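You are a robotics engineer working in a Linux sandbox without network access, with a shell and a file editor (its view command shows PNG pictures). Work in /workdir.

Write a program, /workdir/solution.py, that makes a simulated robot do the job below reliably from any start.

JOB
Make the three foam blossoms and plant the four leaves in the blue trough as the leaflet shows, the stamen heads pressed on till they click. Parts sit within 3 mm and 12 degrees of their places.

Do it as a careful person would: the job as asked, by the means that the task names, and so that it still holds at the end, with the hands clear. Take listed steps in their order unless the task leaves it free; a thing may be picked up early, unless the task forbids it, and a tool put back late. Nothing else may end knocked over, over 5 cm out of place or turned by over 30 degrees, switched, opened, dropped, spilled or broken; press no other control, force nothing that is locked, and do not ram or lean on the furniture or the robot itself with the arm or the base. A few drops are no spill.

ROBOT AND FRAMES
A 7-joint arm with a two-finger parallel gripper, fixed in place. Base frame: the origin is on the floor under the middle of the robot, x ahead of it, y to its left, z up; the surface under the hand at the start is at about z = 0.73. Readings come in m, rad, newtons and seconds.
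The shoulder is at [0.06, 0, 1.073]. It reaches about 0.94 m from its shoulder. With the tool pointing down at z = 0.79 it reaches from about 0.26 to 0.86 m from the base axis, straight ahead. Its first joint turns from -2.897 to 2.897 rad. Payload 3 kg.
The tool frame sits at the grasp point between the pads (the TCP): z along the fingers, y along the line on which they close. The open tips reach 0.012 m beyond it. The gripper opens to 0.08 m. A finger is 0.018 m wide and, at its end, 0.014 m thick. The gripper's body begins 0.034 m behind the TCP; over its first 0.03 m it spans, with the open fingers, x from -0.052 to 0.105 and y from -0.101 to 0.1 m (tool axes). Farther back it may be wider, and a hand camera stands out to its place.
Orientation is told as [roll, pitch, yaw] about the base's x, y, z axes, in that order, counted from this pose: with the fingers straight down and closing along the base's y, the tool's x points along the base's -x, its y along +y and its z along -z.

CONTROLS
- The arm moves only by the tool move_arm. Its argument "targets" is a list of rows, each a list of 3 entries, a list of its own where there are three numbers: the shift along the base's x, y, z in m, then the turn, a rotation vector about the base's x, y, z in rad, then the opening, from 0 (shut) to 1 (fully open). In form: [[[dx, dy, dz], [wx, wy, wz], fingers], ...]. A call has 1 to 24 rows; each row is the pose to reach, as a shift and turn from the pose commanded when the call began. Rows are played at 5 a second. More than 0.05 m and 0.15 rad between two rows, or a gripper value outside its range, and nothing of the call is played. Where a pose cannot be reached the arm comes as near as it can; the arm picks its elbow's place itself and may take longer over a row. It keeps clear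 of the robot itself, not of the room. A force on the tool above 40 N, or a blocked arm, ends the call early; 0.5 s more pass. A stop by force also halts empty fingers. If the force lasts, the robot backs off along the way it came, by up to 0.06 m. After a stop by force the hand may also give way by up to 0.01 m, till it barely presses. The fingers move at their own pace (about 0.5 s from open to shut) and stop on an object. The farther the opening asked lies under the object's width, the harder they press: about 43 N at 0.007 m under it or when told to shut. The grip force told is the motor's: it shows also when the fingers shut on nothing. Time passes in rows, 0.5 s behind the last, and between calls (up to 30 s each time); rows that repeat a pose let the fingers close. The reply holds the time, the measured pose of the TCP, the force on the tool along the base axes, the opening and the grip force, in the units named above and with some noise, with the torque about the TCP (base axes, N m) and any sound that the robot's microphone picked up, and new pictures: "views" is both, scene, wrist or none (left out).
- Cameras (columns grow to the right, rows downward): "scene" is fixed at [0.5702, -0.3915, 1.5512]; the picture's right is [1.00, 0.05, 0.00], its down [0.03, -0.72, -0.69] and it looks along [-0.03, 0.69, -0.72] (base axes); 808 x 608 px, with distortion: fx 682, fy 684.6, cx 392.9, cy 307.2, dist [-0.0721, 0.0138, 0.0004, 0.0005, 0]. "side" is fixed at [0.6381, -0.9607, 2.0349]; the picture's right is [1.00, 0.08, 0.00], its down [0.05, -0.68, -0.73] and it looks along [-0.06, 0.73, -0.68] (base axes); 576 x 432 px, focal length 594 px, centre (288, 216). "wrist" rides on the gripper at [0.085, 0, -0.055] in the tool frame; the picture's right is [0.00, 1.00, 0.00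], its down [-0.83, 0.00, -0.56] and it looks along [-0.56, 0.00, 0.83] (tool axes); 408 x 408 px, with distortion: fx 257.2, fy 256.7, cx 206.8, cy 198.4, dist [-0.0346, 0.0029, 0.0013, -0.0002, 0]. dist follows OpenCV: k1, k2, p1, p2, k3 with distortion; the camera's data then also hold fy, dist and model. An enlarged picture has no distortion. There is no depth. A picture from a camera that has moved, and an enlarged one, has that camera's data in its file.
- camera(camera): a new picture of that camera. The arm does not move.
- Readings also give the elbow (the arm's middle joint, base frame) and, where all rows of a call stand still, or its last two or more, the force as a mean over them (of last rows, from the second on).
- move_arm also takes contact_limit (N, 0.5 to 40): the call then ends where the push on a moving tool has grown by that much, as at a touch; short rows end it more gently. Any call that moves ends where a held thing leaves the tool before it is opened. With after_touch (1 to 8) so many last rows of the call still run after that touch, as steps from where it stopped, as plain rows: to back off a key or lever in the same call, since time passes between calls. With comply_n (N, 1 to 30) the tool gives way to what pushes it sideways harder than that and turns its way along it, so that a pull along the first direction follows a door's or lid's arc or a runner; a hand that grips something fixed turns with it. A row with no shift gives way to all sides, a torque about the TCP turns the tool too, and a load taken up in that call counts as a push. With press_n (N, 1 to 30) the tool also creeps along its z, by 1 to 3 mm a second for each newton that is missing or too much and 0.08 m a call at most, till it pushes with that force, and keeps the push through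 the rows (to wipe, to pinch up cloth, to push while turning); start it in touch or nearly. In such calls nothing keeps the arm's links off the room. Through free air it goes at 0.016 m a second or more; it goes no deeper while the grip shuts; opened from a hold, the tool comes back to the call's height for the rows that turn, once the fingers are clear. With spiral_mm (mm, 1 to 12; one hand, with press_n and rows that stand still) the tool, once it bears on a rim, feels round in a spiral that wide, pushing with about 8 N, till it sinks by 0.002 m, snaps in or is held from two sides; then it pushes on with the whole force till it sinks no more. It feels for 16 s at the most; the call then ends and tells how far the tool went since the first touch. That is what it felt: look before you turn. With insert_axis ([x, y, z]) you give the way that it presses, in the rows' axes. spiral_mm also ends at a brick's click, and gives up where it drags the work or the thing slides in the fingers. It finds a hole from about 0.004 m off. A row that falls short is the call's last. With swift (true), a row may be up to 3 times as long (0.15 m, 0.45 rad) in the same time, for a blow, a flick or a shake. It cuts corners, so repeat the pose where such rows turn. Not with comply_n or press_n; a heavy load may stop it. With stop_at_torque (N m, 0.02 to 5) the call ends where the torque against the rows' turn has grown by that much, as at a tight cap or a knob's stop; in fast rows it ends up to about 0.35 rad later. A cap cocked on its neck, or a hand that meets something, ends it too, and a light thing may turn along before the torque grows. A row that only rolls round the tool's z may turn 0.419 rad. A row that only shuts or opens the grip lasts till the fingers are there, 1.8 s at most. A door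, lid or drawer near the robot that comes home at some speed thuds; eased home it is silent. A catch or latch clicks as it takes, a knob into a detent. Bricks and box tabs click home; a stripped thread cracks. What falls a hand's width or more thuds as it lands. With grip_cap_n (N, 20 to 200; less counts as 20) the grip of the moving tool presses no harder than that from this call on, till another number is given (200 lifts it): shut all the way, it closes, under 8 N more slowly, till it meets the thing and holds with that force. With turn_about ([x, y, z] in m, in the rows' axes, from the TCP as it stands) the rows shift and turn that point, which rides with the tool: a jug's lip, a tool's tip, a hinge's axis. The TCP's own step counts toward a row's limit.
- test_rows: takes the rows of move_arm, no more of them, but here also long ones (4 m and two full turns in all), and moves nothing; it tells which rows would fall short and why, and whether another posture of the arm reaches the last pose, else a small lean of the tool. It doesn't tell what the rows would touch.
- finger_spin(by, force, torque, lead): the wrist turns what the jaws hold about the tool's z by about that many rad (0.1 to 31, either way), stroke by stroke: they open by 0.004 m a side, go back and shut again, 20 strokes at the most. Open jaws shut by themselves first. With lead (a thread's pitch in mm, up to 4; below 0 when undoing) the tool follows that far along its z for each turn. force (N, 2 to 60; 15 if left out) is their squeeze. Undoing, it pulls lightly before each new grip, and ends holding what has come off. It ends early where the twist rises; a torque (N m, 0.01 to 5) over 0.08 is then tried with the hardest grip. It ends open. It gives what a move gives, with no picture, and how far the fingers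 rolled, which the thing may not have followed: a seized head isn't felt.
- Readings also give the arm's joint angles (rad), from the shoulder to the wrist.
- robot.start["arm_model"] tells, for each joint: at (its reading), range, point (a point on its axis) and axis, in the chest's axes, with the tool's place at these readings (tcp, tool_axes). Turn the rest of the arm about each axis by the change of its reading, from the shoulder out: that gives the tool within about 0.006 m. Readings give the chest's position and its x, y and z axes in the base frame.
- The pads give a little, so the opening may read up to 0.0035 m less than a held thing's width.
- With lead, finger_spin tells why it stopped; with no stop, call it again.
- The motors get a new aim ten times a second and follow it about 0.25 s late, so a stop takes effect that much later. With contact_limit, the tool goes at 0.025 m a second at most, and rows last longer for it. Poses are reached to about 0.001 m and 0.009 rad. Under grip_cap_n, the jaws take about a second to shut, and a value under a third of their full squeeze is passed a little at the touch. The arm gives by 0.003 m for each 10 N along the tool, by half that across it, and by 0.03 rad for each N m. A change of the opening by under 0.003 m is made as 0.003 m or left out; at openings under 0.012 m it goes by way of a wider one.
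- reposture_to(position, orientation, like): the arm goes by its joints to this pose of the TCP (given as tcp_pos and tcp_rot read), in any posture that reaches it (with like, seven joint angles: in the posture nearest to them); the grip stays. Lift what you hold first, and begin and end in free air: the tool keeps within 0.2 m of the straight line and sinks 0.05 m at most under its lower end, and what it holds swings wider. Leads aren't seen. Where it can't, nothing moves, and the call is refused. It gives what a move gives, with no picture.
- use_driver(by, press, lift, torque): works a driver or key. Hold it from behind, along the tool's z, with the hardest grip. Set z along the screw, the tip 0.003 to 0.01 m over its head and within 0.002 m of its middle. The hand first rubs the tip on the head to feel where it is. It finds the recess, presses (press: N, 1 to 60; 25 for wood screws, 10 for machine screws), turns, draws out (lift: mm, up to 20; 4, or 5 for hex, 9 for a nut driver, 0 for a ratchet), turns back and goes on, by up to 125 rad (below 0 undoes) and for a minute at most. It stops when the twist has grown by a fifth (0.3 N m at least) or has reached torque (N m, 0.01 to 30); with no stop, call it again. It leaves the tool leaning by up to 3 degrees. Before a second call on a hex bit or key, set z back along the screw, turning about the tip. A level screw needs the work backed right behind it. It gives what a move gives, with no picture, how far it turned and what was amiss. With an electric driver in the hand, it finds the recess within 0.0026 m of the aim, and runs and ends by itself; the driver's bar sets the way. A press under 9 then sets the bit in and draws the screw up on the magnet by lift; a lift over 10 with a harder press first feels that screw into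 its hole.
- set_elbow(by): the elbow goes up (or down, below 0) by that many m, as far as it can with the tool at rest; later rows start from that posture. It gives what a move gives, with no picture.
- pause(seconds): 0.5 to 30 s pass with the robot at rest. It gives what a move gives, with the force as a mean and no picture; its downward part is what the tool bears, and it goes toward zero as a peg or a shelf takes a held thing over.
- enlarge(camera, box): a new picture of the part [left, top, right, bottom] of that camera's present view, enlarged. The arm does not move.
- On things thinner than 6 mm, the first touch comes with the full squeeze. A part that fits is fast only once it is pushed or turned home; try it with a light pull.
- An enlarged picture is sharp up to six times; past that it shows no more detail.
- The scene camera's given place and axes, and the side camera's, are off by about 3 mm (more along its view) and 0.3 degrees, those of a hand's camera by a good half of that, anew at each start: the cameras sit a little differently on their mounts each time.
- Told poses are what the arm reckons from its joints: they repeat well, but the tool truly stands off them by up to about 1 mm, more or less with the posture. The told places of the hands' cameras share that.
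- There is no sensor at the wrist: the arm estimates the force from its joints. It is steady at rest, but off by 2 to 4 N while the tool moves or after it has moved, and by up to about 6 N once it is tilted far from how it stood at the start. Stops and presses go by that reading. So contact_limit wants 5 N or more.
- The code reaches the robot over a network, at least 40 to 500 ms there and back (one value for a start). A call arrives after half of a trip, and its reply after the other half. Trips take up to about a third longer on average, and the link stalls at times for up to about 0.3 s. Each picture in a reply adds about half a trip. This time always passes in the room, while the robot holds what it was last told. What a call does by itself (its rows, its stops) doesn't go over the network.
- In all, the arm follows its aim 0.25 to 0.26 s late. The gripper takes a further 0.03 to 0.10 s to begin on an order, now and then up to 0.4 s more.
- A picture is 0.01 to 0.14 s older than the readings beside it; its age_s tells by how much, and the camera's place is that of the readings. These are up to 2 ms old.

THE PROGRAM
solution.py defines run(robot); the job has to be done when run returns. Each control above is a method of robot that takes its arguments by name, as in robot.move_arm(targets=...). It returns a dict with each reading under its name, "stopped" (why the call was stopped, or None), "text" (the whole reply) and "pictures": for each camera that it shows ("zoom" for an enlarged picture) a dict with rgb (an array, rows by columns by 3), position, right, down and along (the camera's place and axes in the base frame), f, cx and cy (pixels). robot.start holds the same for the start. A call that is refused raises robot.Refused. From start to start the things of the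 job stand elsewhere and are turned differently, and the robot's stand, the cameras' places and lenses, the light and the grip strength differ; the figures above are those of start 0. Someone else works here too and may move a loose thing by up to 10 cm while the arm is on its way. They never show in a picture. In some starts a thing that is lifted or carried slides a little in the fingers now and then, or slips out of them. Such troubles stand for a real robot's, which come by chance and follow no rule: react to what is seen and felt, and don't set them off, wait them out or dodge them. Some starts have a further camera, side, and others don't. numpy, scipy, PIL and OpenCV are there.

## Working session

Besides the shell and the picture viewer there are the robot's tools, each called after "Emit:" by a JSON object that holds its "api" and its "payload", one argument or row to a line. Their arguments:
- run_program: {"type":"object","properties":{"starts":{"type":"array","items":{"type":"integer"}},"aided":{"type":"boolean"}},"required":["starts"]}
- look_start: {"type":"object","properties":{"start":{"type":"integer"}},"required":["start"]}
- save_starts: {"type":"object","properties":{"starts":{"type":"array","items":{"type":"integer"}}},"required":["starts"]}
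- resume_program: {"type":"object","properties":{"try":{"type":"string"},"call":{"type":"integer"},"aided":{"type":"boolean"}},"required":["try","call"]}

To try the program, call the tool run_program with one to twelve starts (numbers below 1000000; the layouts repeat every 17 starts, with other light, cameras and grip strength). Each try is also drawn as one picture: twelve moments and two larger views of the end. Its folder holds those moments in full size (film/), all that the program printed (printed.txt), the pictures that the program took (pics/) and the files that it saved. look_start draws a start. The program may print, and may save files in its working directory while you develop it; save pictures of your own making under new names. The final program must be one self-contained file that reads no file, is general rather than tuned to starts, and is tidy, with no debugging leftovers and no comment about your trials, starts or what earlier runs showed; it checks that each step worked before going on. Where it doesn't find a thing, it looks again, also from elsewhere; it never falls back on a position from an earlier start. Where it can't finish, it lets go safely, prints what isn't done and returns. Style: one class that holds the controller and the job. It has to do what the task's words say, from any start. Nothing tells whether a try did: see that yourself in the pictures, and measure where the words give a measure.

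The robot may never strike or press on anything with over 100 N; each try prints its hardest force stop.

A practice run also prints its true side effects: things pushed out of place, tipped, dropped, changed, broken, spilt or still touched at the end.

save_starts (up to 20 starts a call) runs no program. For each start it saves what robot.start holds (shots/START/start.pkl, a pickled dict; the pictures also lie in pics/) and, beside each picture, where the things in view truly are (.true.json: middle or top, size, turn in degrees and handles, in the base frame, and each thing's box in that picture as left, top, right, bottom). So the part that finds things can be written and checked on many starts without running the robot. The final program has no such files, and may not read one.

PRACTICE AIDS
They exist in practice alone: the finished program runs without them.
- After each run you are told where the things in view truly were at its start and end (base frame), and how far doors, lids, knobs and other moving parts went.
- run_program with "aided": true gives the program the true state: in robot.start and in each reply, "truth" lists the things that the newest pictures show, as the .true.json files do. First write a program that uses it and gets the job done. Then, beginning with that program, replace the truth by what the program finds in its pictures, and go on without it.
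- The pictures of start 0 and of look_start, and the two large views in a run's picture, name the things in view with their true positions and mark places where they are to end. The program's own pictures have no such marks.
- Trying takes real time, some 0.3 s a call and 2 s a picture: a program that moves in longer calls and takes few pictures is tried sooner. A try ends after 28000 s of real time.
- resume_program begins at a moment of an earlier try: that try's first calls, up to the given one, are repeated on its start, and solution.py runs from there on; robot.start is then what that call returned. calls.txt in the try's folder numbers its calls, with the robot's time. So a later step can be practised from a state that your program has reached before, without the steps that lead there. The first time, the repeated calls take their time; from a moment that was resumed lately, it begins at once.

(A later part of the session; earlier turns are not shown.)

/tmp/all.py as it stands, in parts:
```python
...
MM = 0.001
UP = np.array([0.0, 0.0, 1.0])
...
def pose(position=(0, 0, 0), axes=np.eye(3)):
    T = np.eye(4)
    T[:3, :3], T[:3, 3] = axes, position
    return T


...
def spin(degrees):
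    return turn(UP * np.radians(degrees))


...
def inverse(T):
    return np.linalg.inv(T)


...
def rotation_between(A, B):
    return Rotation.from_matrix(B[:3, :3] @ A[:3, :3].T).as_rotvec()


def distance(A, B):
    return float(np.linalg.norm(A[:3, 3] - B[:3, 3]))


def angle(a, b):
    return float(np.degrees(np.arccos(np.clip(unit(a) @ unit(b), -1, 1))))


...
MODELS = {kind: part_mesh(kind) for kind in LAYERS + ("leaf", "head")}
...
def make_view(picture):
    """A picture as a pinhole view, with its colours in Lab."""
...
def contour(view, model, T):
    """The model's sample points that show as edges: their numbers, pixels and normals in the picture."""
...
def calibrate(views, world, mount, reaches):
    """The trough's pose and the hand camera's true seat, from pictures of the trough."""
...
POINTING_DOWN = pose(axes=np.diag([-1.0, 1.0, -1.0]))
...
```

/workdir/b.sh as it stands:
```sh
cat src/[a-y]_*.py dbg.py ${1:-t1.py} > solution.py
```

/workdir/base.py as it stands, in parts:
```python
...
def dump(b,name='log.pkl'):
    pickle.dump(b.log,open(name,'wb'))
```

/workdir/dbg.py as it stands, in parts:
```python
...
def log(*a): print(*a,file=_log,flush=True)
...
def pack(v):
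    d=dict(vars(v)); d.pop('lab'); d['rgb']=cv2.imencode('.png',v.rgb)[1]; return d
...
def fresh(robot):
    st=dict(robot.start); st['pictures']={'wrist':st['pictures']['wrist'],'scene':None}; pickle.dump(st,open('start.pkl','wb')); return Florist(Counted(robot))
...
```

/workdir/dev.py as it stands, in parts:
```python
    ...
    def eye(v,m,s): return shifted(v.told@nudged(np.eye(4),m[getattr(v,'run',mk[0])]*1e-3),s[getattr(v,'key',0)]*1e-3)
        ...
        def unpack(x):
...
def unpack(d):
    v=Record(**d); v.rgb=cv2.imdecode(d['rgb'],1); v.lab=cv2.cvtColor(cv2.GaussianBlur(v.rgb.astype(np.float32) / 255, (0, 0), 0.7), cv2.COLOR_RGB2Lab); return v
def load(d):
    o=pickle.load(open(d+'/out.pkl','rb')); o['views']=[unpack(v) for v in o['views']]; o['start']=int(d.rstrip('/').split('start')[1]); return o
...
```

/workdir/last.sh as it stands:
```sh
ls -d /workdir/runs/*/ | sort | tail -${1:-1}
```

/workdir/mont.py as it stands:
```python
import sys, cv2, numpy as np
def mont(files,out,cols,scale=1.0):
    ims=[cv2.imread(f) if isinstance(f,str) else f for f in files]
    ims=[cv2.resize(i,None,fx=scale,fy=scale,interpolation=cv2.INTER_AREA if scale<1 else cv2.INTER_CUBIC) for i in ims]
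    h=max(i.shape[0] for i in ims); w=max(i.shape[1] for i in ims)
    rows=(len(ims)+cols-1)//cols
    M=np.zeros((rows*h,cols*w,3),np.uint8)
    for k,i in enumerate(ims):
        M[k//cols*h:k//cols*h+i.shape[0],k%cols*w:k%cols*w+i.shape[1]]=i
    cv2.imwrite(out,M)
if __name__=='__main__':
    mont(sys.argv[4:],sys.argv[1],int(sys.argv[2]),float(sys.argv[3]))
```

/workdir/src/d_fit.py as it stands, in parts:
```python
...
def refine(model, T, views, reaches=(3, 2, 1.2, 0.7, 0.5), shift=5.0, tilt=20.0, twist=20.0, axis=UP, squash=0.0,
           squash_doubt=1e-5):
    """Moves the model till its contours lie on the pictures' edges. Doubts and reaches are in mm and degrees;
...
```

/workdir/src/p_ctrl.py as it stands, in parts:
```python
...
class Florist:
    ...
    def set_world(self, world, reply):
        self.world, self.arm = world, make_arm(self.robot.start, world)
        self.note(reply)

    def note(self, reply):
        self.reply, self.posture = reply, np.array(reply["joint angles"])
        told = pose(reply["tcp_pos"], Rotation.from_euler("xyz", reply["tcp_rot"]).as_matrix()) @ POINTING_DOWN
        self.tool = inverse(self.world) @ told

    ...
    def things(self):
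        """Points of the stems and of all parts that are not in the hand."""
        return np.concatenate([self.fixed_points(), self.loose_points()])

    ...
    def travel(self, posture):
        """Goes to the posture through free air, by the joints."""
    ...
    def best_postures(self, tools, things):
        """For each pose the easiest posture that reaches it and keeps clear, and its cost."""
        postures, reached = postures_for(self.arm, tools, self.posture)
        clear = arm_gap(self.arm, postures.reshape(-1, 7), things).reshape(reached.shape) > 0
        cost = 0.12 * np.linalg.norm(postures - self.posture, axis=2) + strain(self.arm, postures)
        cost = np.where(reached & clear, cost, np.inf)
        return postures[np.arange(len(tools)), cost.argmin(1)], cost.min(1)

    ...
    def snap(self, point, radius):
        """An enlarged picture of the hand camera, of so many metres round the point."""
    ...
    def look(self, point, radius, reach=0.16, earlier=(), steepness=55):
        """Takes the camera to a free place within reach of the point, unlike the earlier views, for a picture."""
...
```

View /workdir/v/a.png

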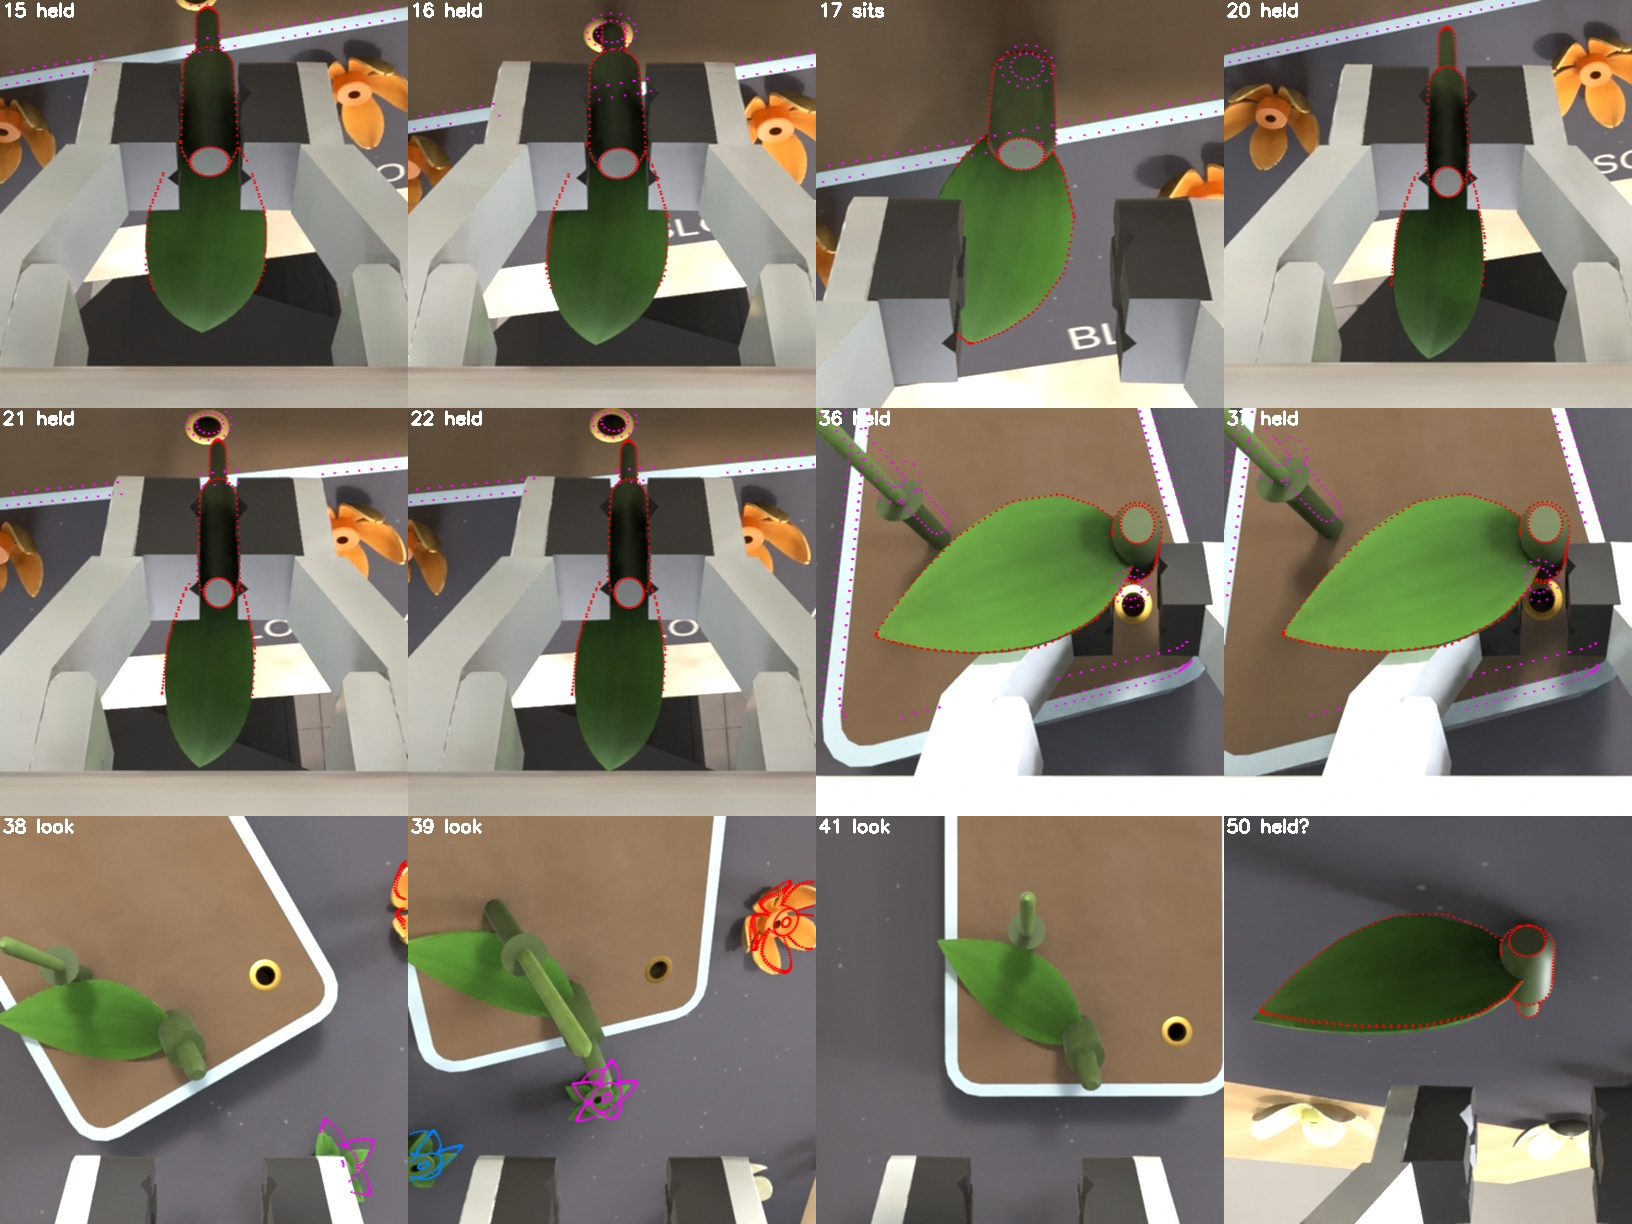

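```bash
cd /workdir; cat dev.py; cat > chk13.py <<'E'
import sys,glob,pickle
from dev import *
for f in sorted(glob.glob('runs/%s/d*.pkl'%sys.argv[1])):
    d,P=pickle.load(open(f,'rb')); v=unpack(d)
    n=len(contour(v,MODELS['trough'],np.eye(4))[0])
    if n<60: continue
    r=refine(MODELS['trough'],np.eye(4),[v],(5,4,3,2,1.2,.7,.5),shift=3,tilt=.1,twist=.1)
    if r.fit>.45: print(f[-8:-4],n,'fit%.2f'%r.fit,np.round(r.pose[:3,3]/MM,1),'tcp',np.round(v.tool[:3,3]/MM),'ln%.0f'%angle(v.tool[:3,2],-UP),'z',np.round(v.tool[:3,2],1))
E
python chk13.py 024_start16 | head -40; ls runs/024_start16 | grep -v '^d[0-9]\|^s[0-9]'
```

```text
import glob,pickle,sys,time,json
import os
open('/tmp/all.py','w').write(_src:=''.join(open(_f).read() for _f in sorted(glob.glob('/workdir/src/[a-y]_*.py')))); exec(compile(_src,'/tmp/all.py','exec'))
np.set_printoptions(precision=4,suppress=True,linewidth=170)
from mont import mont
def vfile(path):
    path=path.replace('.png',''); d=json.load(open(path+'.json')); d['rgb']=cv2.imread(path+'.png')[...,::-1]; return make_view(d)
def draw(view,items,scale=1,col=None):
    im=cv2.resize(view.rgb[...,::-1].copy(),None,fx=scale,fy=scale,interpolation=cv2.INTER_CUBIC)
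    for k,(m,T) in enumerate(items):
        i,uv,n=contour(view,m,T)
        for u in uv:
            cv2.circle(im,tuple(np.round(((u+.5)*scale-.5)*8).astype(int).tolist()),5,col or [(0,0,255),(255,0,255),(255,128,0)][k%3],-1,cv2.LINE_AA,3)
    return im
def shapefit(build,p0,groups,mount=None,fitmount=False,reaches=(12,8,5,4,3,3),fixed=(),posedof=None,viewshift=0,verbose=True,minstr=2.0,prior=1.0):
    """groups: list of dict(T,views[,run]); build(p)->(pieces,spacing). mount: dict run->6vec"""
    names=[k for k in p0 if k not in fixed]; p=dict(p0); mount={k:np.array(v,float) for k,v in (mount or {0:np.zeros(6)}).items()}; mk=list(mount)
    posedof=posedof or [0,1,2,3,4,5]; nd=len(posedof)
    keys=sorted({getattr(v,'key',0) for g in groups for v in g['views']}); vs={k:np.zeros(3) for k in keys}
    def eye(v,m,s): return shifted(v.told@nudged(np.eye(4),m[getattr(v,'run',mk[0])]*1e-3),s[getattr(v,'key',0)]*1e-3)
    for reach in reaches:
        pcs,sp=build(p); M=mesh(pcs,sp); obs=[]
        for gi,g in enumerate(groups):
            for v in g['views']:
                v.eye=eye(v,mount,vs); i,uv,n=contour(v,M,g['T'])
                if len(i)<3: continue
                d,s=nearest_edges(v,uv,n,max(2,reach*min(1,v.focal[0]/900))); ok=s>minstr
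                obs.append((gi,v,i[ok],n[ok],np.sum(n*uv,1)[ok]+d[ok],np.minimum(1,np.sqrt(s[ok]/10))))
        V0=M.vertices; J=[]
        for k in names:
            q=dict(p); q[k]+=0.01; J.append((np.concatenate([v for v,_ in build(q)[0]])*MM-V0)/0.01)
        J=np.array(J).reshape(len(names),*V0.shape)
        def unpack(x):
            a=len(names); dp=x[:a]; Ts=[]
            for g in groups:
                s=np.zeros(6); s[posedof]=x[a:a+nd]; a+=nd; Ts.append(nudged(g['T'],s*[1e-3,1e-3,1e-3,1e-2,1e-2,1e-2]))
            m=dict(mount); s=dict(vs)
            if fitmount:
                for k in mk: m[k]=mount[k]+x[a:a+6]; a+=6
            if viewshift:
                for k in keys: s[k]=vs[k]+x[a:a+3]; a+=3
            return dp,Ts,m,s
        def res(x,sep=False):
            dp,Ts,m,s=unpack(x); V=V0+np.tensordot(dp,J,1) if names else V0; P=V[M.ends[:,0]]*(1-M.share)+V[M.ends[:,1]]*M.share
            r=[(np.sum(n*pixels(v,apply(Ts[gi],P[i]),eye(v,m,s)),1)-t)*w for gi,v,i,n,t,w in obs]
            if sep: return r
            r.append(x*0.3*prior)
            if viewshift: r.append(np.concatenate([s[k] for k in keys])/viewshift*1.0)
            return np.concatenate(r)
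        nx=len(names)+nd*len(groups)+6*len(mk)*fitmount+3*len(keys)*bool(viewshift)
        x=np.zeros(nx); r=res(x); Jx=np.array([(res(x+1e-3*e)-r)/1e-3 for e in np.eye(nx)]).T; n0=sum(len(o[2]) for o in obs)
        for it in range(15):
            rr=r+Jx@x; w=1/(1+(rr/max(0.5,reach/6))**2); w[n0:]=1
            x=-np.linalg.solve((Jx.T*w)@Jx,(Jx.T*w)@r)
        dp,Ts,m2,s2=unpack(x); rs=res(x,True); mount,vs=m2,s2
        for k,d in zip(names,dp): p[k]+=d
        for g,T in zip(groups,Ts): g['T']=T
        if verbose: print('reach',reach,'med',round(float(np.median(np.abs(np.concatenate(rs)))),3),len(np.concatenate(rs)))
    for g in groups:
        for v in g['views']: v.eye=eye(v,mount,vs)
    return p,mount,vs,mesh(*build(p))
def pr(p): print({k:round(float(v),2) for k,v in p.items()})
def unpack(d):
    v=Record(**d); v.rgb=cv2.imdecode(d['rgb'],1); v.lab=cv2.cvtColor(cv2.GaussianBlur(v.rgb.astype(np.float32) / 255, (0, 0), 0.7), cv2.COLOR_RGB2Lab); return v
def load(d):
    o=pickle.load(open(d+'/out.pkl','rb')); o['views']=[unpack(v) for v in o['views']]; o['start']=int(d.rstrip('/').split('start')[1]); return o
KIND={'calyx':'calyx','large petal layer':'large','medium petal layer':'medium','small petal layer':'small','leaf pick':'leaf'}
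def truth(start,world):
    t=json.load(open(f'/workdir/shots/{start%17}/pics/000_scene.true.json'))['things']
    return [Record(kind=KIND[x['name']],centre=apply(inverse(world),x['centre']),yaw=x['yaw']-heading(world[:3,0]),tilt=x['tilt']) for x in t]
d004 186 fit0.81 [ 0.9 -1.1  1.1] tcp [-215.   43.  142.] ln34 z [-0.5  0.3 -0.8]
d005 703 fit0.96 [ 0.2 -2.7 -0.6] tcp [ 19.  58. 142.] ln35 z [-0.3  0.5 -0.8]
d006 303 fit1.00 [ 0.9 -1.6 -0.5] tcp [ -36. -177.  142.] ln35 z [-0.5  0.3 -0.8]
d007 249 fit1.00 [-1.1 -2.2  0.2] tcp [ 131. -192.  141.] ln34 z [-0.3  0.5 -0.8]
d008 176 fit1.00 [ 1.4 -2.5 -0.4] tcp [261.  38. 142.] ln35 z [-0.3  0.5 -0.8]
d015 81 fit0.87 [ 1.6 -0.3  0.8] tcp [-41. -23.  42.] ln1 z [ 0.  0. -1.]
d016 84 fit0.78 [-0.8 -0.5  0.3] tcp [-42. -23.  28.] ln2 z [ 0.  0. -1.]
d017 115 fit0.65 [-0.8 -0.6  0.8] tcp [-42. -25.  52.] ln2 z [ 0.  0. -1.]
d018 155 fit0.73 [-1.3 -1.   0.7] tcp [-54. -47.  81.] ln0 z [ 0. -0. -1.]
d019 285 fit0.63 [-0.9 -0.7  1. ] tcp [-50. -55.  81.] ln0 z [ 0. -0. -1.]
d020 73 fit1.00 [ 0.  -0.6  0.9] tcp [-44. -25.  59.] ln5 z [ 0.   0.1 -1. ]
d021 92 fit0.93 [-0.7 -1.   0.2] tcp [-42. -22.  38.] ln3 z [ 0.   0.1 -1. ]
d022 92 fit0.93 [-0.9 -1.   0.3] tcp [-41. -23.  38.] ln3 z [ 0.   0.1 -1. ]
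d023 93 fit0.93 [-0.9 -1.   0.3] tcp [-41. -23.  38.] ln4 z [ 0.   0.1 -1. ]
d024 93 fit0.94 [-0.7 -0.9  0.1] tcp [-43. -22.  38.] ln3 z [ 0.   0.1 -1. ]
d025 96 fit0.93 [-0.7 -0.9  0.3] tcp [-41. -23.  38.] ln5 z [-0.   0.1 -1. ]
d026 92 fit0.93 [-0.7 -0.8  0.2] tcp [-41. -23.  39.] ln5 z [ 0.   0.1 -1. ]
d027 98 fit0.95 [-0.7 -1.2  0.5] tcp [-42. -23.  39.] ln6 z [ 0.   0.1 -1. ]
d028 98 fit0.86 [-0.5 -0.9  0.5] tcp [-42. -23.  37.] ln6 z [ 0.   0.1 -1. ]
d029 112 fit0.81 [0.4 2.3 0.6] tcp [-249.  -12.  137.] ln34 z [-0.3  0.5 -0.8]
d030 180 fit1.00 [-0.6 -1.9 -0.4] tcp [-82. -74.  63.] ln17 z [-0.   0.3 -1. ]
d031 231 fit0.97 [ 0.5 -1.1 -0.2] tcp [-69. -86.  58.] ln28 z [-0.3  0.4 -0.9]
d032 863 fit0.88 [-0.9 -2.2 -1. ] tcp [-83. -94. 166.] ln34 z [-0.   0.6 -0.8]
d035 597 fit0.54 [-2.1 -0.7  1.4] tcp [-281.   -8.   21.] ln25 z [ 0.3  0.3 -0.9]
d038 320 fit0.93 [-3.   0.5 -0.5] tcp [-162.   11.   80.] ln34 z [ 0.5 -0.3 -0.8]
d039 315 fit0.92 [-1.8  0.4 -0.9] tcp [-122.   23.   84.] ln23 z [ 0.  -0.4 -0.9]
d040 645 fit0.92 [-3.3 -0.6 -1.4] tcp [-166.   -7.  189.] ln34 z [ 0.6 -0.  -0.8]
d041 298 fit0.92 [-3.2 -0.2  0.1] tcp [-159.   22.   88.] ln35 z [ 0.6  0.  -0.8]
d042 272 fit0.87 [-1.5 -2.1 -0.2] tcp [-115.   -7.   92.] ln23 z [-0.   0.4 -0.9]
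d043 790 fit0.94 [-2.6 -2.1 -1. ] tcp [-154.    3.  199.] ln34 z [ 0.5  0.3 -0.8]
d044 309 fit0.55 [-2.3  0.5  7.3] tcp [-152.    2.   88.] ln34 z [ 0.5  0.3 -0.8]
d045 280 fit0.86 [-1.3 -1.8 -0.3] tcp [-115.   -8.   92.] ln23 z [-0.   0.4 -0.9]
d046 157 fit0.66 [-1.8 -1.   0.4] tcp [-125.    1.   68.] ln10 z [ 0.2  0.1 -1. ]
d054 177 fit0.99 [-2.2 -2.3  0.2] tcp [-267.   27.  141.] ln34 z [ 0.3  0.5 -0.8]
d055 595 fit0.94 [-1.3 -2.7 -0.5] tcp [-16.  57. 142.] ln34 z [ 0.3  0.5 -0.8]
d056 254 fit1.00 [-3.1 -2.6  0.3] tcp [-102. -180.  142.] ln35 z [ 0.5  0.3 -0.8]
d057 261 fit0.72 [ 1.5 -2.3  0.1] tcp [  79. -180.  142.] ln34 z [ 0.5  0.3 -0.8]
d058 194 fit1.00 [-1.5 -2.3  1.2] tcp [209.  50. 142.] ln35 z [ 0.5  0.3 -0.8]
d068 241 fit0.94 [-2.6 -1.8 -1. ] tcp [-281.   40.  141.] ln34 z [ 0.5  0.3 -0.8]
d069 700 fit0.95 [-2.6 -1.8 -0.2] tcp [-32.  70. 142.] ln34 z [ 0.5  0.3 -0.8]
calls.txt
film
film.png
log.txt
pics
printed.txt
solution.py
start.pkl
```

```bash
cd /workdir; cat > chk14.py <<'E'
from dev import *
for run in ('024_start12','024_start16'):
    st=pickle.load(open('runs/%s/start.pkl'%run,'rb')); w=st['pictures']['wrist']
    print({k:v for k,v in w.items() if k!='rgb'}); print(st['tcp_pos'],st['tcp_rot'])
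    s=pickle.load(open(sorted(glob.glob('runs/%s/s0*.pkl'%run))[0],'rb'))
    print(s['camera']); print(s['mount'][:3,3]/MM,Rotation.from_matrix(s['mount'][:3,:3]).as_rotvec()*1000); print(s['world'])
E
python chk14.py; ls runs/024_start16/pics | head -20; cat runs/024_start16/pics/$(ls runs/024_start16/pics | grep zoom.json | sed -n 3p); head -30 runs/024_start16/calls.txt
```

```text
{'position': array([-0.0008,  0.5097,  1.1332]), 'right': array([0.0004, 1.    , 0.    ]), 'down': array([ 0.8268, -0.0003,  0.5625]), 'along': array([ 0.5625, -0.0002, -0.8268]), 'f': 257.2, 'cx': 206.8, 'cy': 198.4, 'fy': 256.7, 'dist': array([-0.0346,  0.0029,  0.0013, -0.0002,  0.    ]), 'model': 'radial', 'age_s': 0.026}
[0.0836, 0.5094, 1.0775] [0.0, 0.0, 0.0]
[[-0.0004 -0.8268 -0.5625  0.0844]
 [ 1.     -0.0003 -0.0002  0.0003]
 [-0.     -0.5625  0.8268 -0.0557]
 [ 0.      0.      0.      1.    ]]
[ 0.8049  0.7035 -1.3819] [-1.551  -0.0522  0.3806]
[[ 0.7067  0.7075 -0.0002  0.3653]
 [-0.7075  0.7067 -0.0003  0.4772]
 [-0.0001  0.0003  1.      0.7785]
 [ 0.      0.      0.      1.    ]]
{'position': array([0.1826, 0.32  , 1.0674]), 'right': array([-0.0036,  1.    , -0.0008]), 'down': array([0.827 , 0.0034, 0.5622]), 'along': array([ 0.5622,  0.0014, -0.8271]), 'f': 257.2, 'cx': 206.8, 'cy': 198.4, 'fy': 256.7, 'dist': array([-0.0346,  0.0029,  0.0013, -0.0002,  0.    ]), 'model': 'radial', 'age_s': 0.125}
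[0.267, 0.3211, 1.0116] [-0.002, 0.0, 0.005]
[[-0.0014 -0.827  -0.5622  0.0844]
 [ 1.     -0.0018  0.0002 -0.0008]
 [-0.0012 -0.5622  0.827  -0.0558]
 [ 0.      0.      0.      1.    ]]
[ 0.122   3.9579 -4.4848] [-2.8985 -0.18   -1.2089]
[[ 0.7087  0.7056  0.0001  0.5062]
 [-0.7056  0.7087  0.      0.3345]
 [-0.     -0.0001  1.      0.7798]
 [ 0.      0.      0.      1.    ]]
000_scene.json
000_scene.png
000_side.json
000_side.png
000_wrist.json
000_wrist.png
001_scene.json
001_scene.png
003_zoom.json
003_zoom.png
006_zoom.json
006_zoom.png
011_zoom.json
011_zoom.png
014_zoom.json
014_zoom.png
021_zoom.json
021_zoom.png
024_zoom.json
024_zoom.png
{"position": [0.5101, 0.2873, 0.9871], "right": [0.2515, 0.9678, 0.0041], "down": [0.9248, -0.2415, 0.2941], "along": [0.2856, -0.0702, -0.9558], "f": 449.0, "cx": 207.1, "cy": 205.2, "age_s": 0.124}1 0.2 s camera
2 4.0 s reposture_to
3 4.1 s enlarge
4 5.5 s reposture_to
5 5.6 s enlarge
6 6.7 s reposture_to
7 9.0 s reposture_to
8 10.8 s reposture_to
9 10.9 s enlarge
10 12.7 s reposture_to
11 14.4 s reposture_to
12 14.5 s enlarge
13 15.6 s reposture_to
14 17.4 s reposture_to
15 19.3 s reposture_to
16 21.3 s reposture_to
17 22.2 s reposture_to
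18 22.3 s enlarge
19 23.6 s reposture_to
20 23.8 s enlarge
21 25.4 s reposture_to
22 27.5 s reposture_to
23 28.4 s reposture_to
24 28.5 s enlarge
25 29.8 s reposture_to
26 32.2 s reposture_to
27 33.1 s reposture_to
28 33.2 s enlarge
29 36.2 s reposture_to
30 36.3 s enlarge
```

```bash
cd /workdir; cat > t1.py <<'E'
def rv(T): return np.round(np.r_[T[:3,3]/MM,Rotation.from_matrix(T[:3,:3]).as_rotvec()*1000],1)
def run(robot):
    f=fresh(robot); cam0=f.camera
    def rel(pic): return rv(inverse(cam0)@inverse(f.world@f.tool)@make_view(pic).told)
    for k in range(2):
        f.note(robot.pause(seconds=.5)); log('start',rel(robot.camera(camera='wrist')['pictures']['wrist']),rv(f.tool))
    st=pickle.load(open('/workdir/runs/024_start16/s0048.pkl','rb')); f.set_world(st['world'],f.reply)
    views=[]; out=[]
    for x,reach,radius in ((0, 0.3, 0.17), (-0.09, 0.2, 0.09), (0.09, 0.2, 0.09), (0.09, 0.2, 0.09),(0, 0.2, 0.09), (-0.09, 0.2, 0.09)):
        p=np.array([x,0,.02]); v=f.look(p,radius,reach,views,50); views.append(v); t0=f.tool
        log('look',rv(inverse(f.tool)@v.tool),'q',f.posture)
        f.note(robot.pause(seconds=.5)); v2=f.snap(p,radius); log('   after',rv(inverse(t0)@f.tool),rv(inverse(f.tool)@v2.tool))
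        f.note(robot.pause(seconds=1.5)); v3=f.snap(p,radius); log('   after',rv(inverse(t0)@f.tool),rv(inverse(f.tool)@v3.tool),rel(robot.camera(camera='wrist')['pictures']['wrist']))
        out.append((pack(v),pack(v2),pack(v3),f.tool))
    pickle.dump(out,open('cal.pkl','wb'))
    T=pose([-.045,-.03,.07])@spin(75)@POINTING_DOWN
    q,c=f.best_postures(T[None],f.things()); f.travel(q[0]); log('repost',rv(inverse(T)@f.tool))
    t0=f.tool; aim=np.zeros(3)
    for d in [(0,0,0),(1,0,0),(1,0,0),(-1,0,0),(-1,0,0),(0,.5,0),(0,.5,0),(0,-.5,0),(0,-.5,0),(10,0,0),(0,0,0),(-10,0,0),(0,0,0),(0,10,0),(0,-10,0),(0,0,-10),(0,0,0),(0,0,10),(0,0,0),(.3,.3,0),(.3,.3,0),(-.3,-.3,0),(-.3,-.3,0)]:
        d=np.array(d)*MM; aim=aim+d
        f.note(robot.move_arm(targets=[[list(d),[0,0,0],1]]*2))
        log('aim',aim/MM,'err',np.round((f.world[:3,:3]@(f.tool[:3,3]-t0[:3,3])-aim)/MM,2),np.round(rotation_between(t0,f.tool)*1000,1))
    log(f.reply['text'])
E
sh b.sh
```

```text
(no output)
```

Emit:
{"api": "run_program", "payload": {
  "starts": [16]
}}

```text
start 16: the program ran to its end; ended at 74 s after 79 calls; force stops 0; side effects: none; picture: runs/025_start16/film.png
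truly, at the start (base frame, m): calyx middle [0.349, 0.468, 0.742], turned 81.0 degrees; large petal layer middle [0.2, 0.485, 0.742], turned 137.0 degrees; medium petal layer middle [0.326, 0.686, 0.743], turned -30.0 degrees; small petal layer middle [0.334, 0.355, 0.744], turned -162.0 degrees; calyx middle [0.401, 0.53, 0.742], turned 1.0 degrees; large petal layer middle [0.137, 0.53, 0.742], turned 140.0 degrees; medium petal layer middle [0.138, 0.417, 0.739], turned 89.0 degrees; small petal layer middle [0.416, 0.261, 0.744], turned 88.0 degrees; calyx middle [0.636, 0.335, 0.742], turned 102.0 degrees; large petal layer middle [0.171, 0.652, 0.736], turned 23.0 degrees; medium petal layer middle [0.405, 0.644, 0.738], turned -154.0 degrees; small petal layer middle [0.482, 0.217, 0.744], turned -94.0 degrees; leaf pick middle [0.544, 0.092, 0.743], turned 152.0 degrees; leaf pick middle [0.644, -0.044, 0.745], turned 163.0 degrees; leaf pick middle [0.676, 0.224, 0.743], turned 144.0 degrees; leaf pick middle [0.789, 0.198, 0.751], turned -11.0 degrees
truly, at the end (base frame, m): calyx middle [0.349, 0.468, 0.742], turned 81.0 degrees; large petal layer middle [0.2, 0.485, 0.742], turned 137.0 degrees; medium petal layer middle [0.326, 0.686, 0.743], turned -30.0 degrees; small petal layer middle [0.334, 0.355, 0.744], turned -162.0 degrees; calyx middle [0.401, 0.53, 0.742], turned 1.0 degrees; large petal layer middle [0.137, 0.53, 0.742], turned 140.0 degrees; medium petal layer middle [0.138, 0.417, 0.739], turned 89.0 degrees; small petal layer middle [0.416, 0.261, 0.744], turned 88.0 degrees; calyx middle [0.636, 0.335, 0.742], turned 102.0 degrees; large petal layer middle [0.171, 0.652, 0.736], turned 23.0 degrees; medium petal layer middle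 [0.405, 0.644, 0.738], turned -154.0 degrees; small petal layer middle [0.482, 0.217, 0.744], turned -94.0 degrees; leaf pick middle [0.544, 0.092, 0.743], turned 152.0 degrees; leaf pick middle [0.644, -0.044, 0.745], turned 163.0 degrees; leaf pick middle [0.676, 0.224, 0.743], turned 144.0 degrees; leaf pick middle [0.789, 0.198, 0.751], turned -11.0 degrees
```

```bash
cd /workdir; cat $(sh last.sh)/log.txt
```

```text
start [-0.1 -0.  -0.   0.   0.  -0.1] [ 267.   321.1 1011.6   -7.9 3141.6   -3.1]
start [-0.   0.1 -0.1 -0.   0.1 -0.1] [ 267.   321.1 1011.6   -7.9 3141.6   -3.1]
look [ 0.2 -0.   0.1  0.5 -1.7 -0.5] q [ 0.838 -0.009 -0.065  2.299  0.002  0.855  1.035]
   after [ 0.2 -0.1  0.   0.  -2.  -1. ] [ 0.   0.   0.2  0.2  0.  -0.3]
   after [ 0.1 -0.   0.   0.  -2.  -1. ] [ 0.1  0.   0.2  0.2  0.  -0.3] [-0.  -0.1 -0.   0.  -0.  -0.3]
look [ 0.   0.1  0.   0.6  1.  -1. ] q [ 0.942  0.578 -0.117  1.649  0.084  1.318  1.581]
   after [ 0.  -0.  -0.  -2.   1.1 -2.6] [0.  0.  0.  1.5 0.4 0.8]
   after [ 0.  -0.  -0.  -2.   1.1 -2.6] [0.  0.1 0.1 1.6 0.3 0.8] [ 0.2 -0.1  0.1  0.3 -1.8 -0.2]
look [-0.   0.2  0.4  1.   0.9 -0.1] q [ 0.571  0.709 -0.147  1.424  0.218  1.504  1.089]
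   after [ 0.  -0.2  0.6 -0.  -0.  -0. ] [ 0.1  0.3 -0.1  0.6  0.7  0.1]
   after [ 0.  -0.2  0.6 -0.  -0.  -0. ] [ 0.1  0.3 -0.1  0.6  0.7  0.1] [ 0.3  0.1 -0.2  0.7 -0.6 -0.3]
look [ 0.1  0.7 -0.6  1.  -0.1 -0.2] q [0.213 0.49  0.003 1.871 0.672 1.22  0.223]
   after [-0.1 -0.1  0.2  2.4 -0.3  0.8] [ 0.3  0.8 -0.7 -0.1  0.4 -0.3]
   after [-0.1 -0.   0.1  2.4 -0.3  0.8] [ 0.3  0.8 -0.7 -0.   0.3 -0.3] [ 0.8  0.2 -0.7  0.3  0.3 -0.3]
look [ 0.3  0.6 -0.2  1.6 -1.3 -1. ] q [ 0.37   0.168  0.155  2.372  0.67   0.604 -0.3  ]
   after [-0.1 -0.1  0.1  0.   1.8  0.8] [ 0.1  0.3 -0.2  1.1 -2.   0.1]
   after [-0.1 -0.1  0.1  0.   1.8  0.8] [ 0.2  0.3 -0.2  1.1 -2.   0.1] [ 0.4 -0.2 -0.2 -2.  -1.  -0.6]
look [0.9 1.7 1.1 1.3 0.  0.6] q [ 0.658  0.513  0.305  1.798 -0.497  1.169 -2.189]
   after [-0.   0.2  0.5  0.  -0.  -0. ] [1.  1.7 0.5 1.9 0.1 0.8]
   after [-0.   0.2  0.6  0.  -0.  -0. ] [1.  1.8 0.5 1.8 0.  0.9] [ 1.9 -1.1 -0.2  0.  -1.9 -0.3]
repost [-0.1  0.5  0.6 -2.  -0.1 -3.2]
aim [0. 0. 0.] err [ 0.3 -0.4  0.3] [ 2.9 -0.8 -0. ]
aim [1. 0. 0.] err [ 0.3 -0.6  0.3] [ 1.  -0.3 -0. ]
aim [2. 0. 0.] err [ 0.3 -0.7  0.2] [ 1.  -0.3 -0. ]
aim [1. 0. 0.] err [ 0.1 -0.4  0.4] [ 2.9 -0.8 -0. ]
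aim [0. 0. 0.] err [ 0.  -0.5  0.3] [ 2.9 -0.8 -0. ]
aim [0.  0.5 0. ] err [ 0.1 -1.   0.2] [ 1.  -0.3 -0. ]
aim [0. 1. 0.] err [ 0.4 -0.3  0.4] [ 1.  -0.3 -0. ]
aim [0.  0.5 0. ] err [0.4 0.2 0.4] [ 1.  -0.3 -0. ]
aim [0. 0. 0.] err [ 0.4 -0.5  0.4] [ 2.9 -0.8 -0. ]
aim [10.  0.  0.] err [-0.2 -0.6  0.2] [ 1.  -0.3 -0. ]
aim [10.  0.  0.] err [-0.2 -0.7  0.3] [ 2.9 -0.8 -0. ]
aim [0. 0. 0.] err [-0.  -0.9  0.6] [ 2.9 -0.8 -0. ]
aim [0. 0. 0.] err [ 0.2 -1.   0.6] [ 1.  -0.3 -0. ]
aim [ 0. 10.  0.] err [ 0.3 -0.2  0.5] [ 1.  -0.3 -0. ]
aim [0. 0. 0.] err [ 0.1 -0.2  0.4] [ 2.9 -0.8 -0. ]
aim [  0.   0. -10.] err [-0.1 -0.3  0.3] [ 2.9 -0.8 -0. ]
aim [  0.   0. -10.] err [-0.1 -0.3  0.3] [ 2.9 -0.8 -0. ]
aim [0. 0. 0.] err [-0.3 -0.2  0.2] [ 1.  -0.3 -0. ]
aim [0. 0. 0.] err [-0.2 -0.2  0.1] [ 1.  -0.3 -0. ]
aim [0.3 0.3 0. ] err [-0.5 -0.5  0.2] [ 1.  -0.3 -0. ]
aim [0.6 0.6 0. ] err [ 0.2 -1.   1.2] [ 2.9 -0.8 -0. ]
aim [0.3 0.3 0. ] err [ 0.5 -0.6  1.1] [ 1.  -0.3 -0. ]
aim [0. 0. 0.] err [ 0.3 -0.3  0.9] [ 2.9 -0.8 -0. ]
time_s: 73.6
tcp_pos: [0.4533, 0.3452, 0.8501]
tcp_rot: [0.002, -0.003, 0.529]
wrist_force: [-0.6, 1.1, 0.0]
wrist_torque: [-0.11, -0.02, -0.06]
grip_width: 0.0799
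finger_force: 0.0
joint angles: [0.754, 0.304, -0.031, 2.321, 0.021, 0.515, 0.176]
elbow: [0.1881, 0.117, 1.3499]
joints allow a turn about the tool's z of: [2.618, -4.538]
chest position: [0.0001, -0.0, 1.0731]
chest axes: [[1.0, 0.0, 0.0], [0.0, 1.0, 0.0], [0.0, 0.0, 1.0]]
```

```bash
cd /workdir; cat > chk14.py <<'E'
from dev import *
def rv(T): return np.round(np.r_[T[:3,3]/MM,Rotation.from_matrix(T[:3,:3]).as_rotvec()*1000],1)
for s in range(17):
    st=pickle.load(open('shots/%d/start.pkl'%s,'rb')); w=st['pictures']['wrist']
    told = pose(st["tcp_pos"], Rotation.from_euler("xyz", st["tcp_rot"]).as_matrix()) @ POINTING_DOWN
    c=inverse(told)@make_view(w).told
    if s==0: c0=c.copy()
    print(s,np.round(c[:3,3]/MM,1),rv(inverse(c0)@c)[3:],st['tcp_pos'],st['arm_model']['tcp'] if 'tcp' in st['arm_model'] else list(st['arm_model']),st['chest position'])
out=pickle.load(open('runs/025_start16/cal.pkl','rb')); W=pickle.load(open('runs/024_start16/s0048.pkl','rb'))['world']
A=[];b=[]
for v,v2,v3,tool in out:
    T=W@tool; cam=v3['told']; R=(cam@inverse(c0))[:3,:3]
    A.append(np.hstack([R,np.eye(3)])); b.append(cam[:3,3]-T[:3,3])
A=np.concatenate(A);b=np.concatenate(b); x=np.linalg.lstsq(A,b,rcond=None)[0]; print(x/MM,(A@x-b).reshape(-1,3)/MM)
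E
python chk14.py
```

```text
0 [ 85.9   0.4 -55.6] [ 0. -0.  0.] [0.2908, 0.4108, 1.0478] [0.2908, 0.4109, -0.0251] [0.0, 0.0001, 1.073]
1 [ 85.8   0.3 -55.5] [ 1.6 -0.  -1.2] [0.343, 0.4423, 1.052] [0.343, 0.4424, -0.0211] [0.0, -0.0001, 1.073]
2 [ 84.6   0.6 -55.5] [ 1.5  1.4 -1.5] [0.3822, 0.4089, 1.0067] [0.3823, 0.409, -0.0664] [-0.0, -0.0001, 1.0731]
3 [ 85.   -0.9 -55.7] [ 0.   0.5 -1.9] [0.4496, 0.0197, 1.0373] [0.4496, 0.0198, -0.0356] [-0.0, 0.0001, 1.0731]
4 [ 84.9   0.7 -55.8] [ 1.6  2.4 -1.3] [0.3948, 0.3965, 1.0051] [0.3949, 0.3964, -0.0678] [-0.0002, 0.0, 1.0731]
5 [ 85.6   0.1 -55.4] [ 2.9 -0.4  1.3] [0.5465, -0.0603, 1.0784] [0.5465, -0.0605, 0.0053] [-0.0, 0.0001, 1.073]
6 [ 84.8  -0.8 -55.7] [ 1.8 -0.2 -0.5] [0.4832, -0.0871, 0.9957] [0.4831, -0.0871, -0.0772] [-0.0, -0.0001, 1.0728]
7 [ 84.3  -0.6 -55.8] [ 1.1  0.4 -1.6] [0.4223, 0.0576, 1.0375] [0.4223, 0.0577, -0.0357] [-0.0, -0.0001, 1.073]
8 [ 85.6   0.7 -55.7] [0.7 1.7 0.6] [0.2674, 0.4147, 1.0663] [0.2676, 0.4147, -0.0068] [0.0001, -0.0, 1.0731]
9 [ 85.2  -0.6 -55.5] [ 2.1  0.4 -3.1] [0.1442, 0.5093, 0.9985] [0.1441, 0.5095, -0.0744] [0.0001, -0.0001, 1.0729]
10 [ 84.6   0.7 -55.8] [ 0.7  1.6 -2.8] [0.2776, 0.3829, 0.9899] [0.2776, 0.383, -0.0831] [0.0002, 0.0, 1.0729]
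11 [ 85.6   0.7 -55.8] [ 1.6 -0.2 -0.4] [0.3792, 0.3026, 1.0679] [0.3792, 0.3026, -0.005] [-0.0001, -0.0, 1.073]
12 [ 84.4   0.3 -55.7] [ 0.9  0.4 -0.6] [0.0836, 0.5094, 1.0775] [0.0836, 0.5093, 0.0045] [-0.0001, -0.0, 1.0729]
13 [ 85.8  -0.3 -55.5] [ 2.5  0.8 -1. ] [0.2103, 0.4123, 1.0597] [0.2103, 0.4122, -0.0134] [0.0002, 0.0001, 1.073]
14 [ 84.5   0.6 -55.9] [ 2.5  0.4 -2.5] [0.3919, 0.286, 1.0316] [0.3919, 0.2859, -0.0413] [-0.0, 0.0, 1.073]
15 [ 84.9  -0.6 -55.7] [-0.1 -0.3 -0.4] [0.245, 0.4864, 1.0419] [0.245, 0.4864, -0.031] [0.0002, -0.0001, 1.0731]
16 [ 84.4  -0.8 -55.8] [1.3 0.8 1. ] [0.267, 0.3211, 1.0116] [0.2671, 0.3211, -0.0613] [0.0001, -0.0, 1.0731]
[ 85.1456  -0.0519 -54.8969   0.5518  -0.7062   0.7654] [[ 0.1895  0.111   0.142 ]
 [ 0.3283 -0.025  -0.0893]
 [-0.0378 -0.0781 -0.0021]
 [-0.3689  0.0392 -0.1596]
 [-0.1375 -0.1399  0.0195]
 [ 0.0264  0.0928  0.0895]]
```

```bash
cd /workdir; cat > chk13.py <<'E'
import sys,glob,pickle
from dev import *
run=sys.argv[1]; s=pickle.load(open(sorted(glob.glob('runs/%s/s0*.pkl'%run))[0],'rb')); W,M=s['world'],s['mount']
V=[];seen=[]
for f in sorted(glob.glob('runs/%s/d*.pkl'%run)):
    d,P=pickle.load(open(f,'rb')); v=unpack(d)
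    n=len(contour(v,MODELS['trough'],np.eye(4))[0])
    if n<150 or any(distance(v.tool,T)<.02 and angle(v.tool[:3,2],T[:3,2])<10 for T in seen): continue
    r=refine(MODELS['trough'],np.eye(4),[v],(5,4,3,2,1.2,.7,.5),shift=3,tilt=.1,twist=.1)
    if r.fit>.7: v.name=f[-8:-4]; V.append(v); seen.append(v.tool); v.keep=list(v.screens); v.screens[0]=(W@v.screens[0][0],v.screens[0][1])
W2,M2,fit=calibrate(V,W,M,(5,4,3,2,1.2,.8,.5,.5))
print(len(V),fit,W2[:3,3],M2[:3,3]/MM,Rotation.from_matrix(M2[:3,:3]).as_rotvec()*1000,'tool',s['camera'][:3,:3]@M2[:3,3]/MM)
for v in V:
    v.eye=inverse(W2)@v.told@M2; v.screens=v.keep
    r=refine(MODELS['trough'],np.eye(4),[v],(3,2,1.2,.7,.5),shift=3,tilt=.01,twist=.01)
    print(v.name,'fit%.2f'%r.fit,np.round(r.pose[:3,3]/MM,1),'tcp',np.round(v.tool[:3,3]/MM),'ln%.0f'%angle(v.tool[:3,2],-UP),'z',np.round(v.tool[:3,2],1))
E
python chk13.py 024_start16 | head -36;python chk13.py 024_start12 | head -30
```

```text
32 0.9098751353409799 [0.5052 0.3347 0.7769] [-0.1305  2.0274 -2.295 ] [-1.4064 -0.3164  0.3194] tool [-0.3863 -0.1348 -3.0376]
d004 fit0.86 [-0.1 -0.2  0.9] tcp [-215.   43.  142.] ln34 z [-0.5  0.3 -0.8]
d005 fit0.97 [-0.3 -0.3 -0.1] tcp [ 19.  58. 142.] ln35 z [-0.3  0.5 -0.8]
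d006 fit1.00 [-0.1 -0.2  0.3] tcp [ -36. -177.  142.] ln35 z [-0.5  0.3 -0.8]
d007 fit1.00 [-1.3  0.4  1.1] tcp [ 131. -192.  141.] ln34 z [-0.3  0.5 -0.8]
d008 fit0.99 [ 0.7  0.3 -0.3] tcp [261.  38. 142.] ln35 z [-0.3  0.5 -0.8]
d018 fit0.73 [-0.6 -0.2  0.3] tcp [-54. -47.  81.] ln0 z [ 0. -0. -1.]
d030 fit1.00 [ 0.1 -0.1 -0.1] tcp [-82. -74.  63.] ln17 z [-0.   0.3 -1. ]
d031 fit1.00 [0.1 0.2 0. ] tcp [-69. -86.  58.] ln28 z [-0.3  0.4 -0.9]
d032 fit0.94 [-0.2  0.5 -0.2] tcp [-83. -94. 166.] ln34 z [-0.   0.6 -0.8]
d038 fit0.93 [0.  0.  0.3] tcp [-162.   11.   80.] ln34 z [ 0.5 -0.3 -0.8]
d039 fit0.92 [-0.3 -0.2 -0.8] tcp [-122.   23.   84.] ln23 z [ 0.  -0.4 -0.9]
d040 fit0.95 [ 0.   0.1 -0.7] tcp [-166.   -7.  189.] ln34 z [ 0.6 -0.  -0.8]
d041 fit0.92 [-0.1  0.4  0.8] tcp [-159.   22.   88.] ln35 z [ 0.6  0.  -0.8]
d042 fit0.87 [-0.  -0.3 -0. ] tcp [-115.   -7.   92.] ln23 z [-0.   0.4 -0.9]
d043 fit0.94 [ 0.1 -0.4 -0.4] tcp [-154.    3.  199.] ln34 z [ 0.5  0.3 -0.8]
d054 fit0.91 [-0.3 -0.1  0.7] tcp [-267.   27.  141.] ln34 z [ 0.3  0.5 -0.8]
d055 fit0.93 [ 0.4 -0.   0. ] tcp [-16.  57. 142.] ln34 z [ 0.3  0.5 -0.8]
d056 fit1.00 [-0.3 -0.8  1.4] tcp [-102. -180.  142.] ln35 z [ 0.5  0.3 -0.8]
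d057 fit0.99 [-0.2 -0.1  0.6] tcp [  79. -180.  142.] ln34 z [ 0.5  0.3 -0.8]
d058 fit0.99 [ 0.4 -0.1 -0.1] tcp [209.  50. 142.] ln35 z [ 0.5  0.3 -0.8]
d068 fit0.87 [ 0.4 -0.4 -0.7] tcp [-281.   40.  141.] ln34 z [ 0.5  0.3 -0.8]
d069 fit0.98 [ 0.   0.  -0.5] tcp [-32.  70. 142.] ln34 z [ 0.5  0.3 -0.8]
d071 fit0.96 [ 0.1 -0.6 -0.9] tcp [  73. -162.  141.] ln34 z [ 0.6 -0.  -0.8]
d079 fit0.84 [-0.2  0.   0.2] tcp [-130.  -35.   32.] ln78 z [ 0.8  0.6 -0.2]
d086 fit1.00 [ 0.4 -0.2 -0.4] tcp [-172.    1.   75.] ln41 z [ 0.6 -0.1 -0.8]
d087 fit0.95 [ 0.1  0.1 -0. ] tcp [-122.   -7.   89.] ln0 z [-0.  0. -1.]
d089 fit0.95 [0.1 0.3 0.2] tcp [-212.   -9.   39.] ln34 z [ 0.6  0.  -0.8]
d114 fit0.97 [-0.   0.1  0.1] tcp [-143.   22.   83.] ln28 z [ 0.3 -0.4 -0.9]
d115 fit0.95 [ 0.1 -0.1 -0.7] tcp [-162.   11.  190.] ln34 z [ 0.5 -0.3 -0.8]
d116 fit0.99 [-0.2 -0.1 -0.1] tcp [-204.   23.   43.] ln34 z [ 0.5 -0.3 -0.8]
d117 fit0.98 [-0.1 -0.2  0.1] tcp [-194.  -15.   46.] ln23 z [ 0.3  0.2 -0.9]
d118 fit0.87 [-0.2 -0.2  0. ] tcp [-172.  -16.   20.] ln13 z [ 0.2  0.  -1. ]
42 0.8620674435793455 [0.3643 0.4772 0.777 ] [ 0.7716 -0.8106 -0.8826] [-1.3683  0.0759 -0.0853] tool [ 1.1664  0.7721 -0.2738]
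d004 fit0.90 [-0.3  0.1 -0.1] tcp [-212.   60.  142.] ln34 z [-0.6 -0.  -0.8]
d005 fit0.95 [-0.1  0.2 -0.2] tcp [ 39.  91. 142.] ln35 z [-0.6 -0.  -0.8]
d006 fit0.95 [ 0.1 -0.2  0.2] tcp [ -32. -160.  142.] ln34 z [-0.6 -0.  -0.8]
d007 fit0.97 [ 0.2 -0.1 -0. ] tcp [ 147. -160.  142.] ln34 z [-0.6  0.  -0.8]
d008 fit0.97 [0.3 0.2 0.3] tcp [278.  70. 142.] ln34 z [-0.6 -0.  -0.8]
d015 fit0.89 [-0.1  0.  -0.2] tcp [-45. -22.  43.] ln1 z [ 0.  0. -1.]
d025 fit0.88 [-0.1 -0.1  0.2] tcp [-132.  -27.   32.] ln77 z [ 1.  -0.1 -0.2]
d027 fit0.97 [-0.2 -0.1  0.4] tcp [-164.   25.   79.] ln40 z [ 0.5 -0.4 -0.8]
d028 fit0.98 [-0.2  0.1  0.1] tcp [-157.  -23.   86.] ln29 z [ 0.4  0.2 -0.9]
d029 fit0.92 [0.1 0.  0. ] tcp [-168.   -4.  194.] ln34 z [ 0.6 -0.  -0.8]
d036 fit0.92 [ 0.4 -0.  -0.3] tcp [-250.   23.  141.] ln34 z [-0.   0.6 -0.8]
d037 fit0.89 [ 0.2  0.2 -0. ] tcp [-17.  59. 142.] ln34 z [ 0.3  0.5 -0.8]
d038 fit0.79 [ 0.2 -0.4  0.7] tcp [ -89. -192.  142.] ln34 z [ 0.3  0.5 -0.8]
d039 fit1.00 [ 0.2 -0.1  0.7] tcp [  78. -178.  142.] ln34 z [ 0.5  0.3 -0.8]
d040 fit0.98 [ 0.3  0.1 -0.3] tcp [207.  52. 142.] ln34 z [ 0.5  0.3 -0.8]
d047 fit0.80 [ 0.1 -0.1 -0.2] tcp [131. -34.  32.] ln66 z [-0.8  0.5 -0.4]
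d049 fit0.96 [ 0.   0.1 -0. ] tcp [155. -83.  74.] ln41 z [-0.5  0.4 -0.8]
d050 fit1.00 [0.  0.1 0.6] tcp [136. -24.  82.] ln28 z [-0.3 -0.4 -0.9]
d051 fit0.96 [0.  0.  0.3] tcp [158. -53. 189.] ln34 z [-0.6 -0.  -0.8]
d052 fit1.00 [ 0.1 -0.1  0.3] tcp [155. -52.  52.] ln34 z [-0.6 -0.  -0.8]
d053 fit0.98 [ 0.   0.1 -0. ] tcp [126. -80.  56.] ln23 z [-0.2  0.3 -0.9]
d061 fit0.88 [ 0.1 -0.  -0.1] tcp [ -0.  53. 142.] ln34 z [-0.   0.6 -0.8]
d062 fit0.84 [0.1 0.  0. ] tcp [ -70. -197.  142.] ln34 z [-0.   0.6 -0.8]
d063 fit0.95 [ 0.6 -0.1 -0.1] tcp [ 110. -198.  143.] ln35 z [-0.   0.6 -0.8]
d082 fit0.99 [0.3 0.2 0.1] tcp [107. -68.  62.] ln17 z [ 0.1  0.3 -1. ]
d083 fit0.96 [ 0.3 -0.3  0.1] tcp [114. -88.  55.] ln28 z [-0.   0.5 -0.9]
d084 fit0.98 [ 0.  -0.2  0.3] tcp [116. -92. 163.] ln34 z [-0.   0.6 -0.8]
d091 fit0.91 [0.  0.1 0. ] tcp [-269.   29.  142.] ln34 z [ 0.3  0.5 -0.8]
d092 fit0.97 [0.2 0.1 0. ] tcp [-32.  73. 142.] ln34 z [ 0.5  0.3 -0.8]
```

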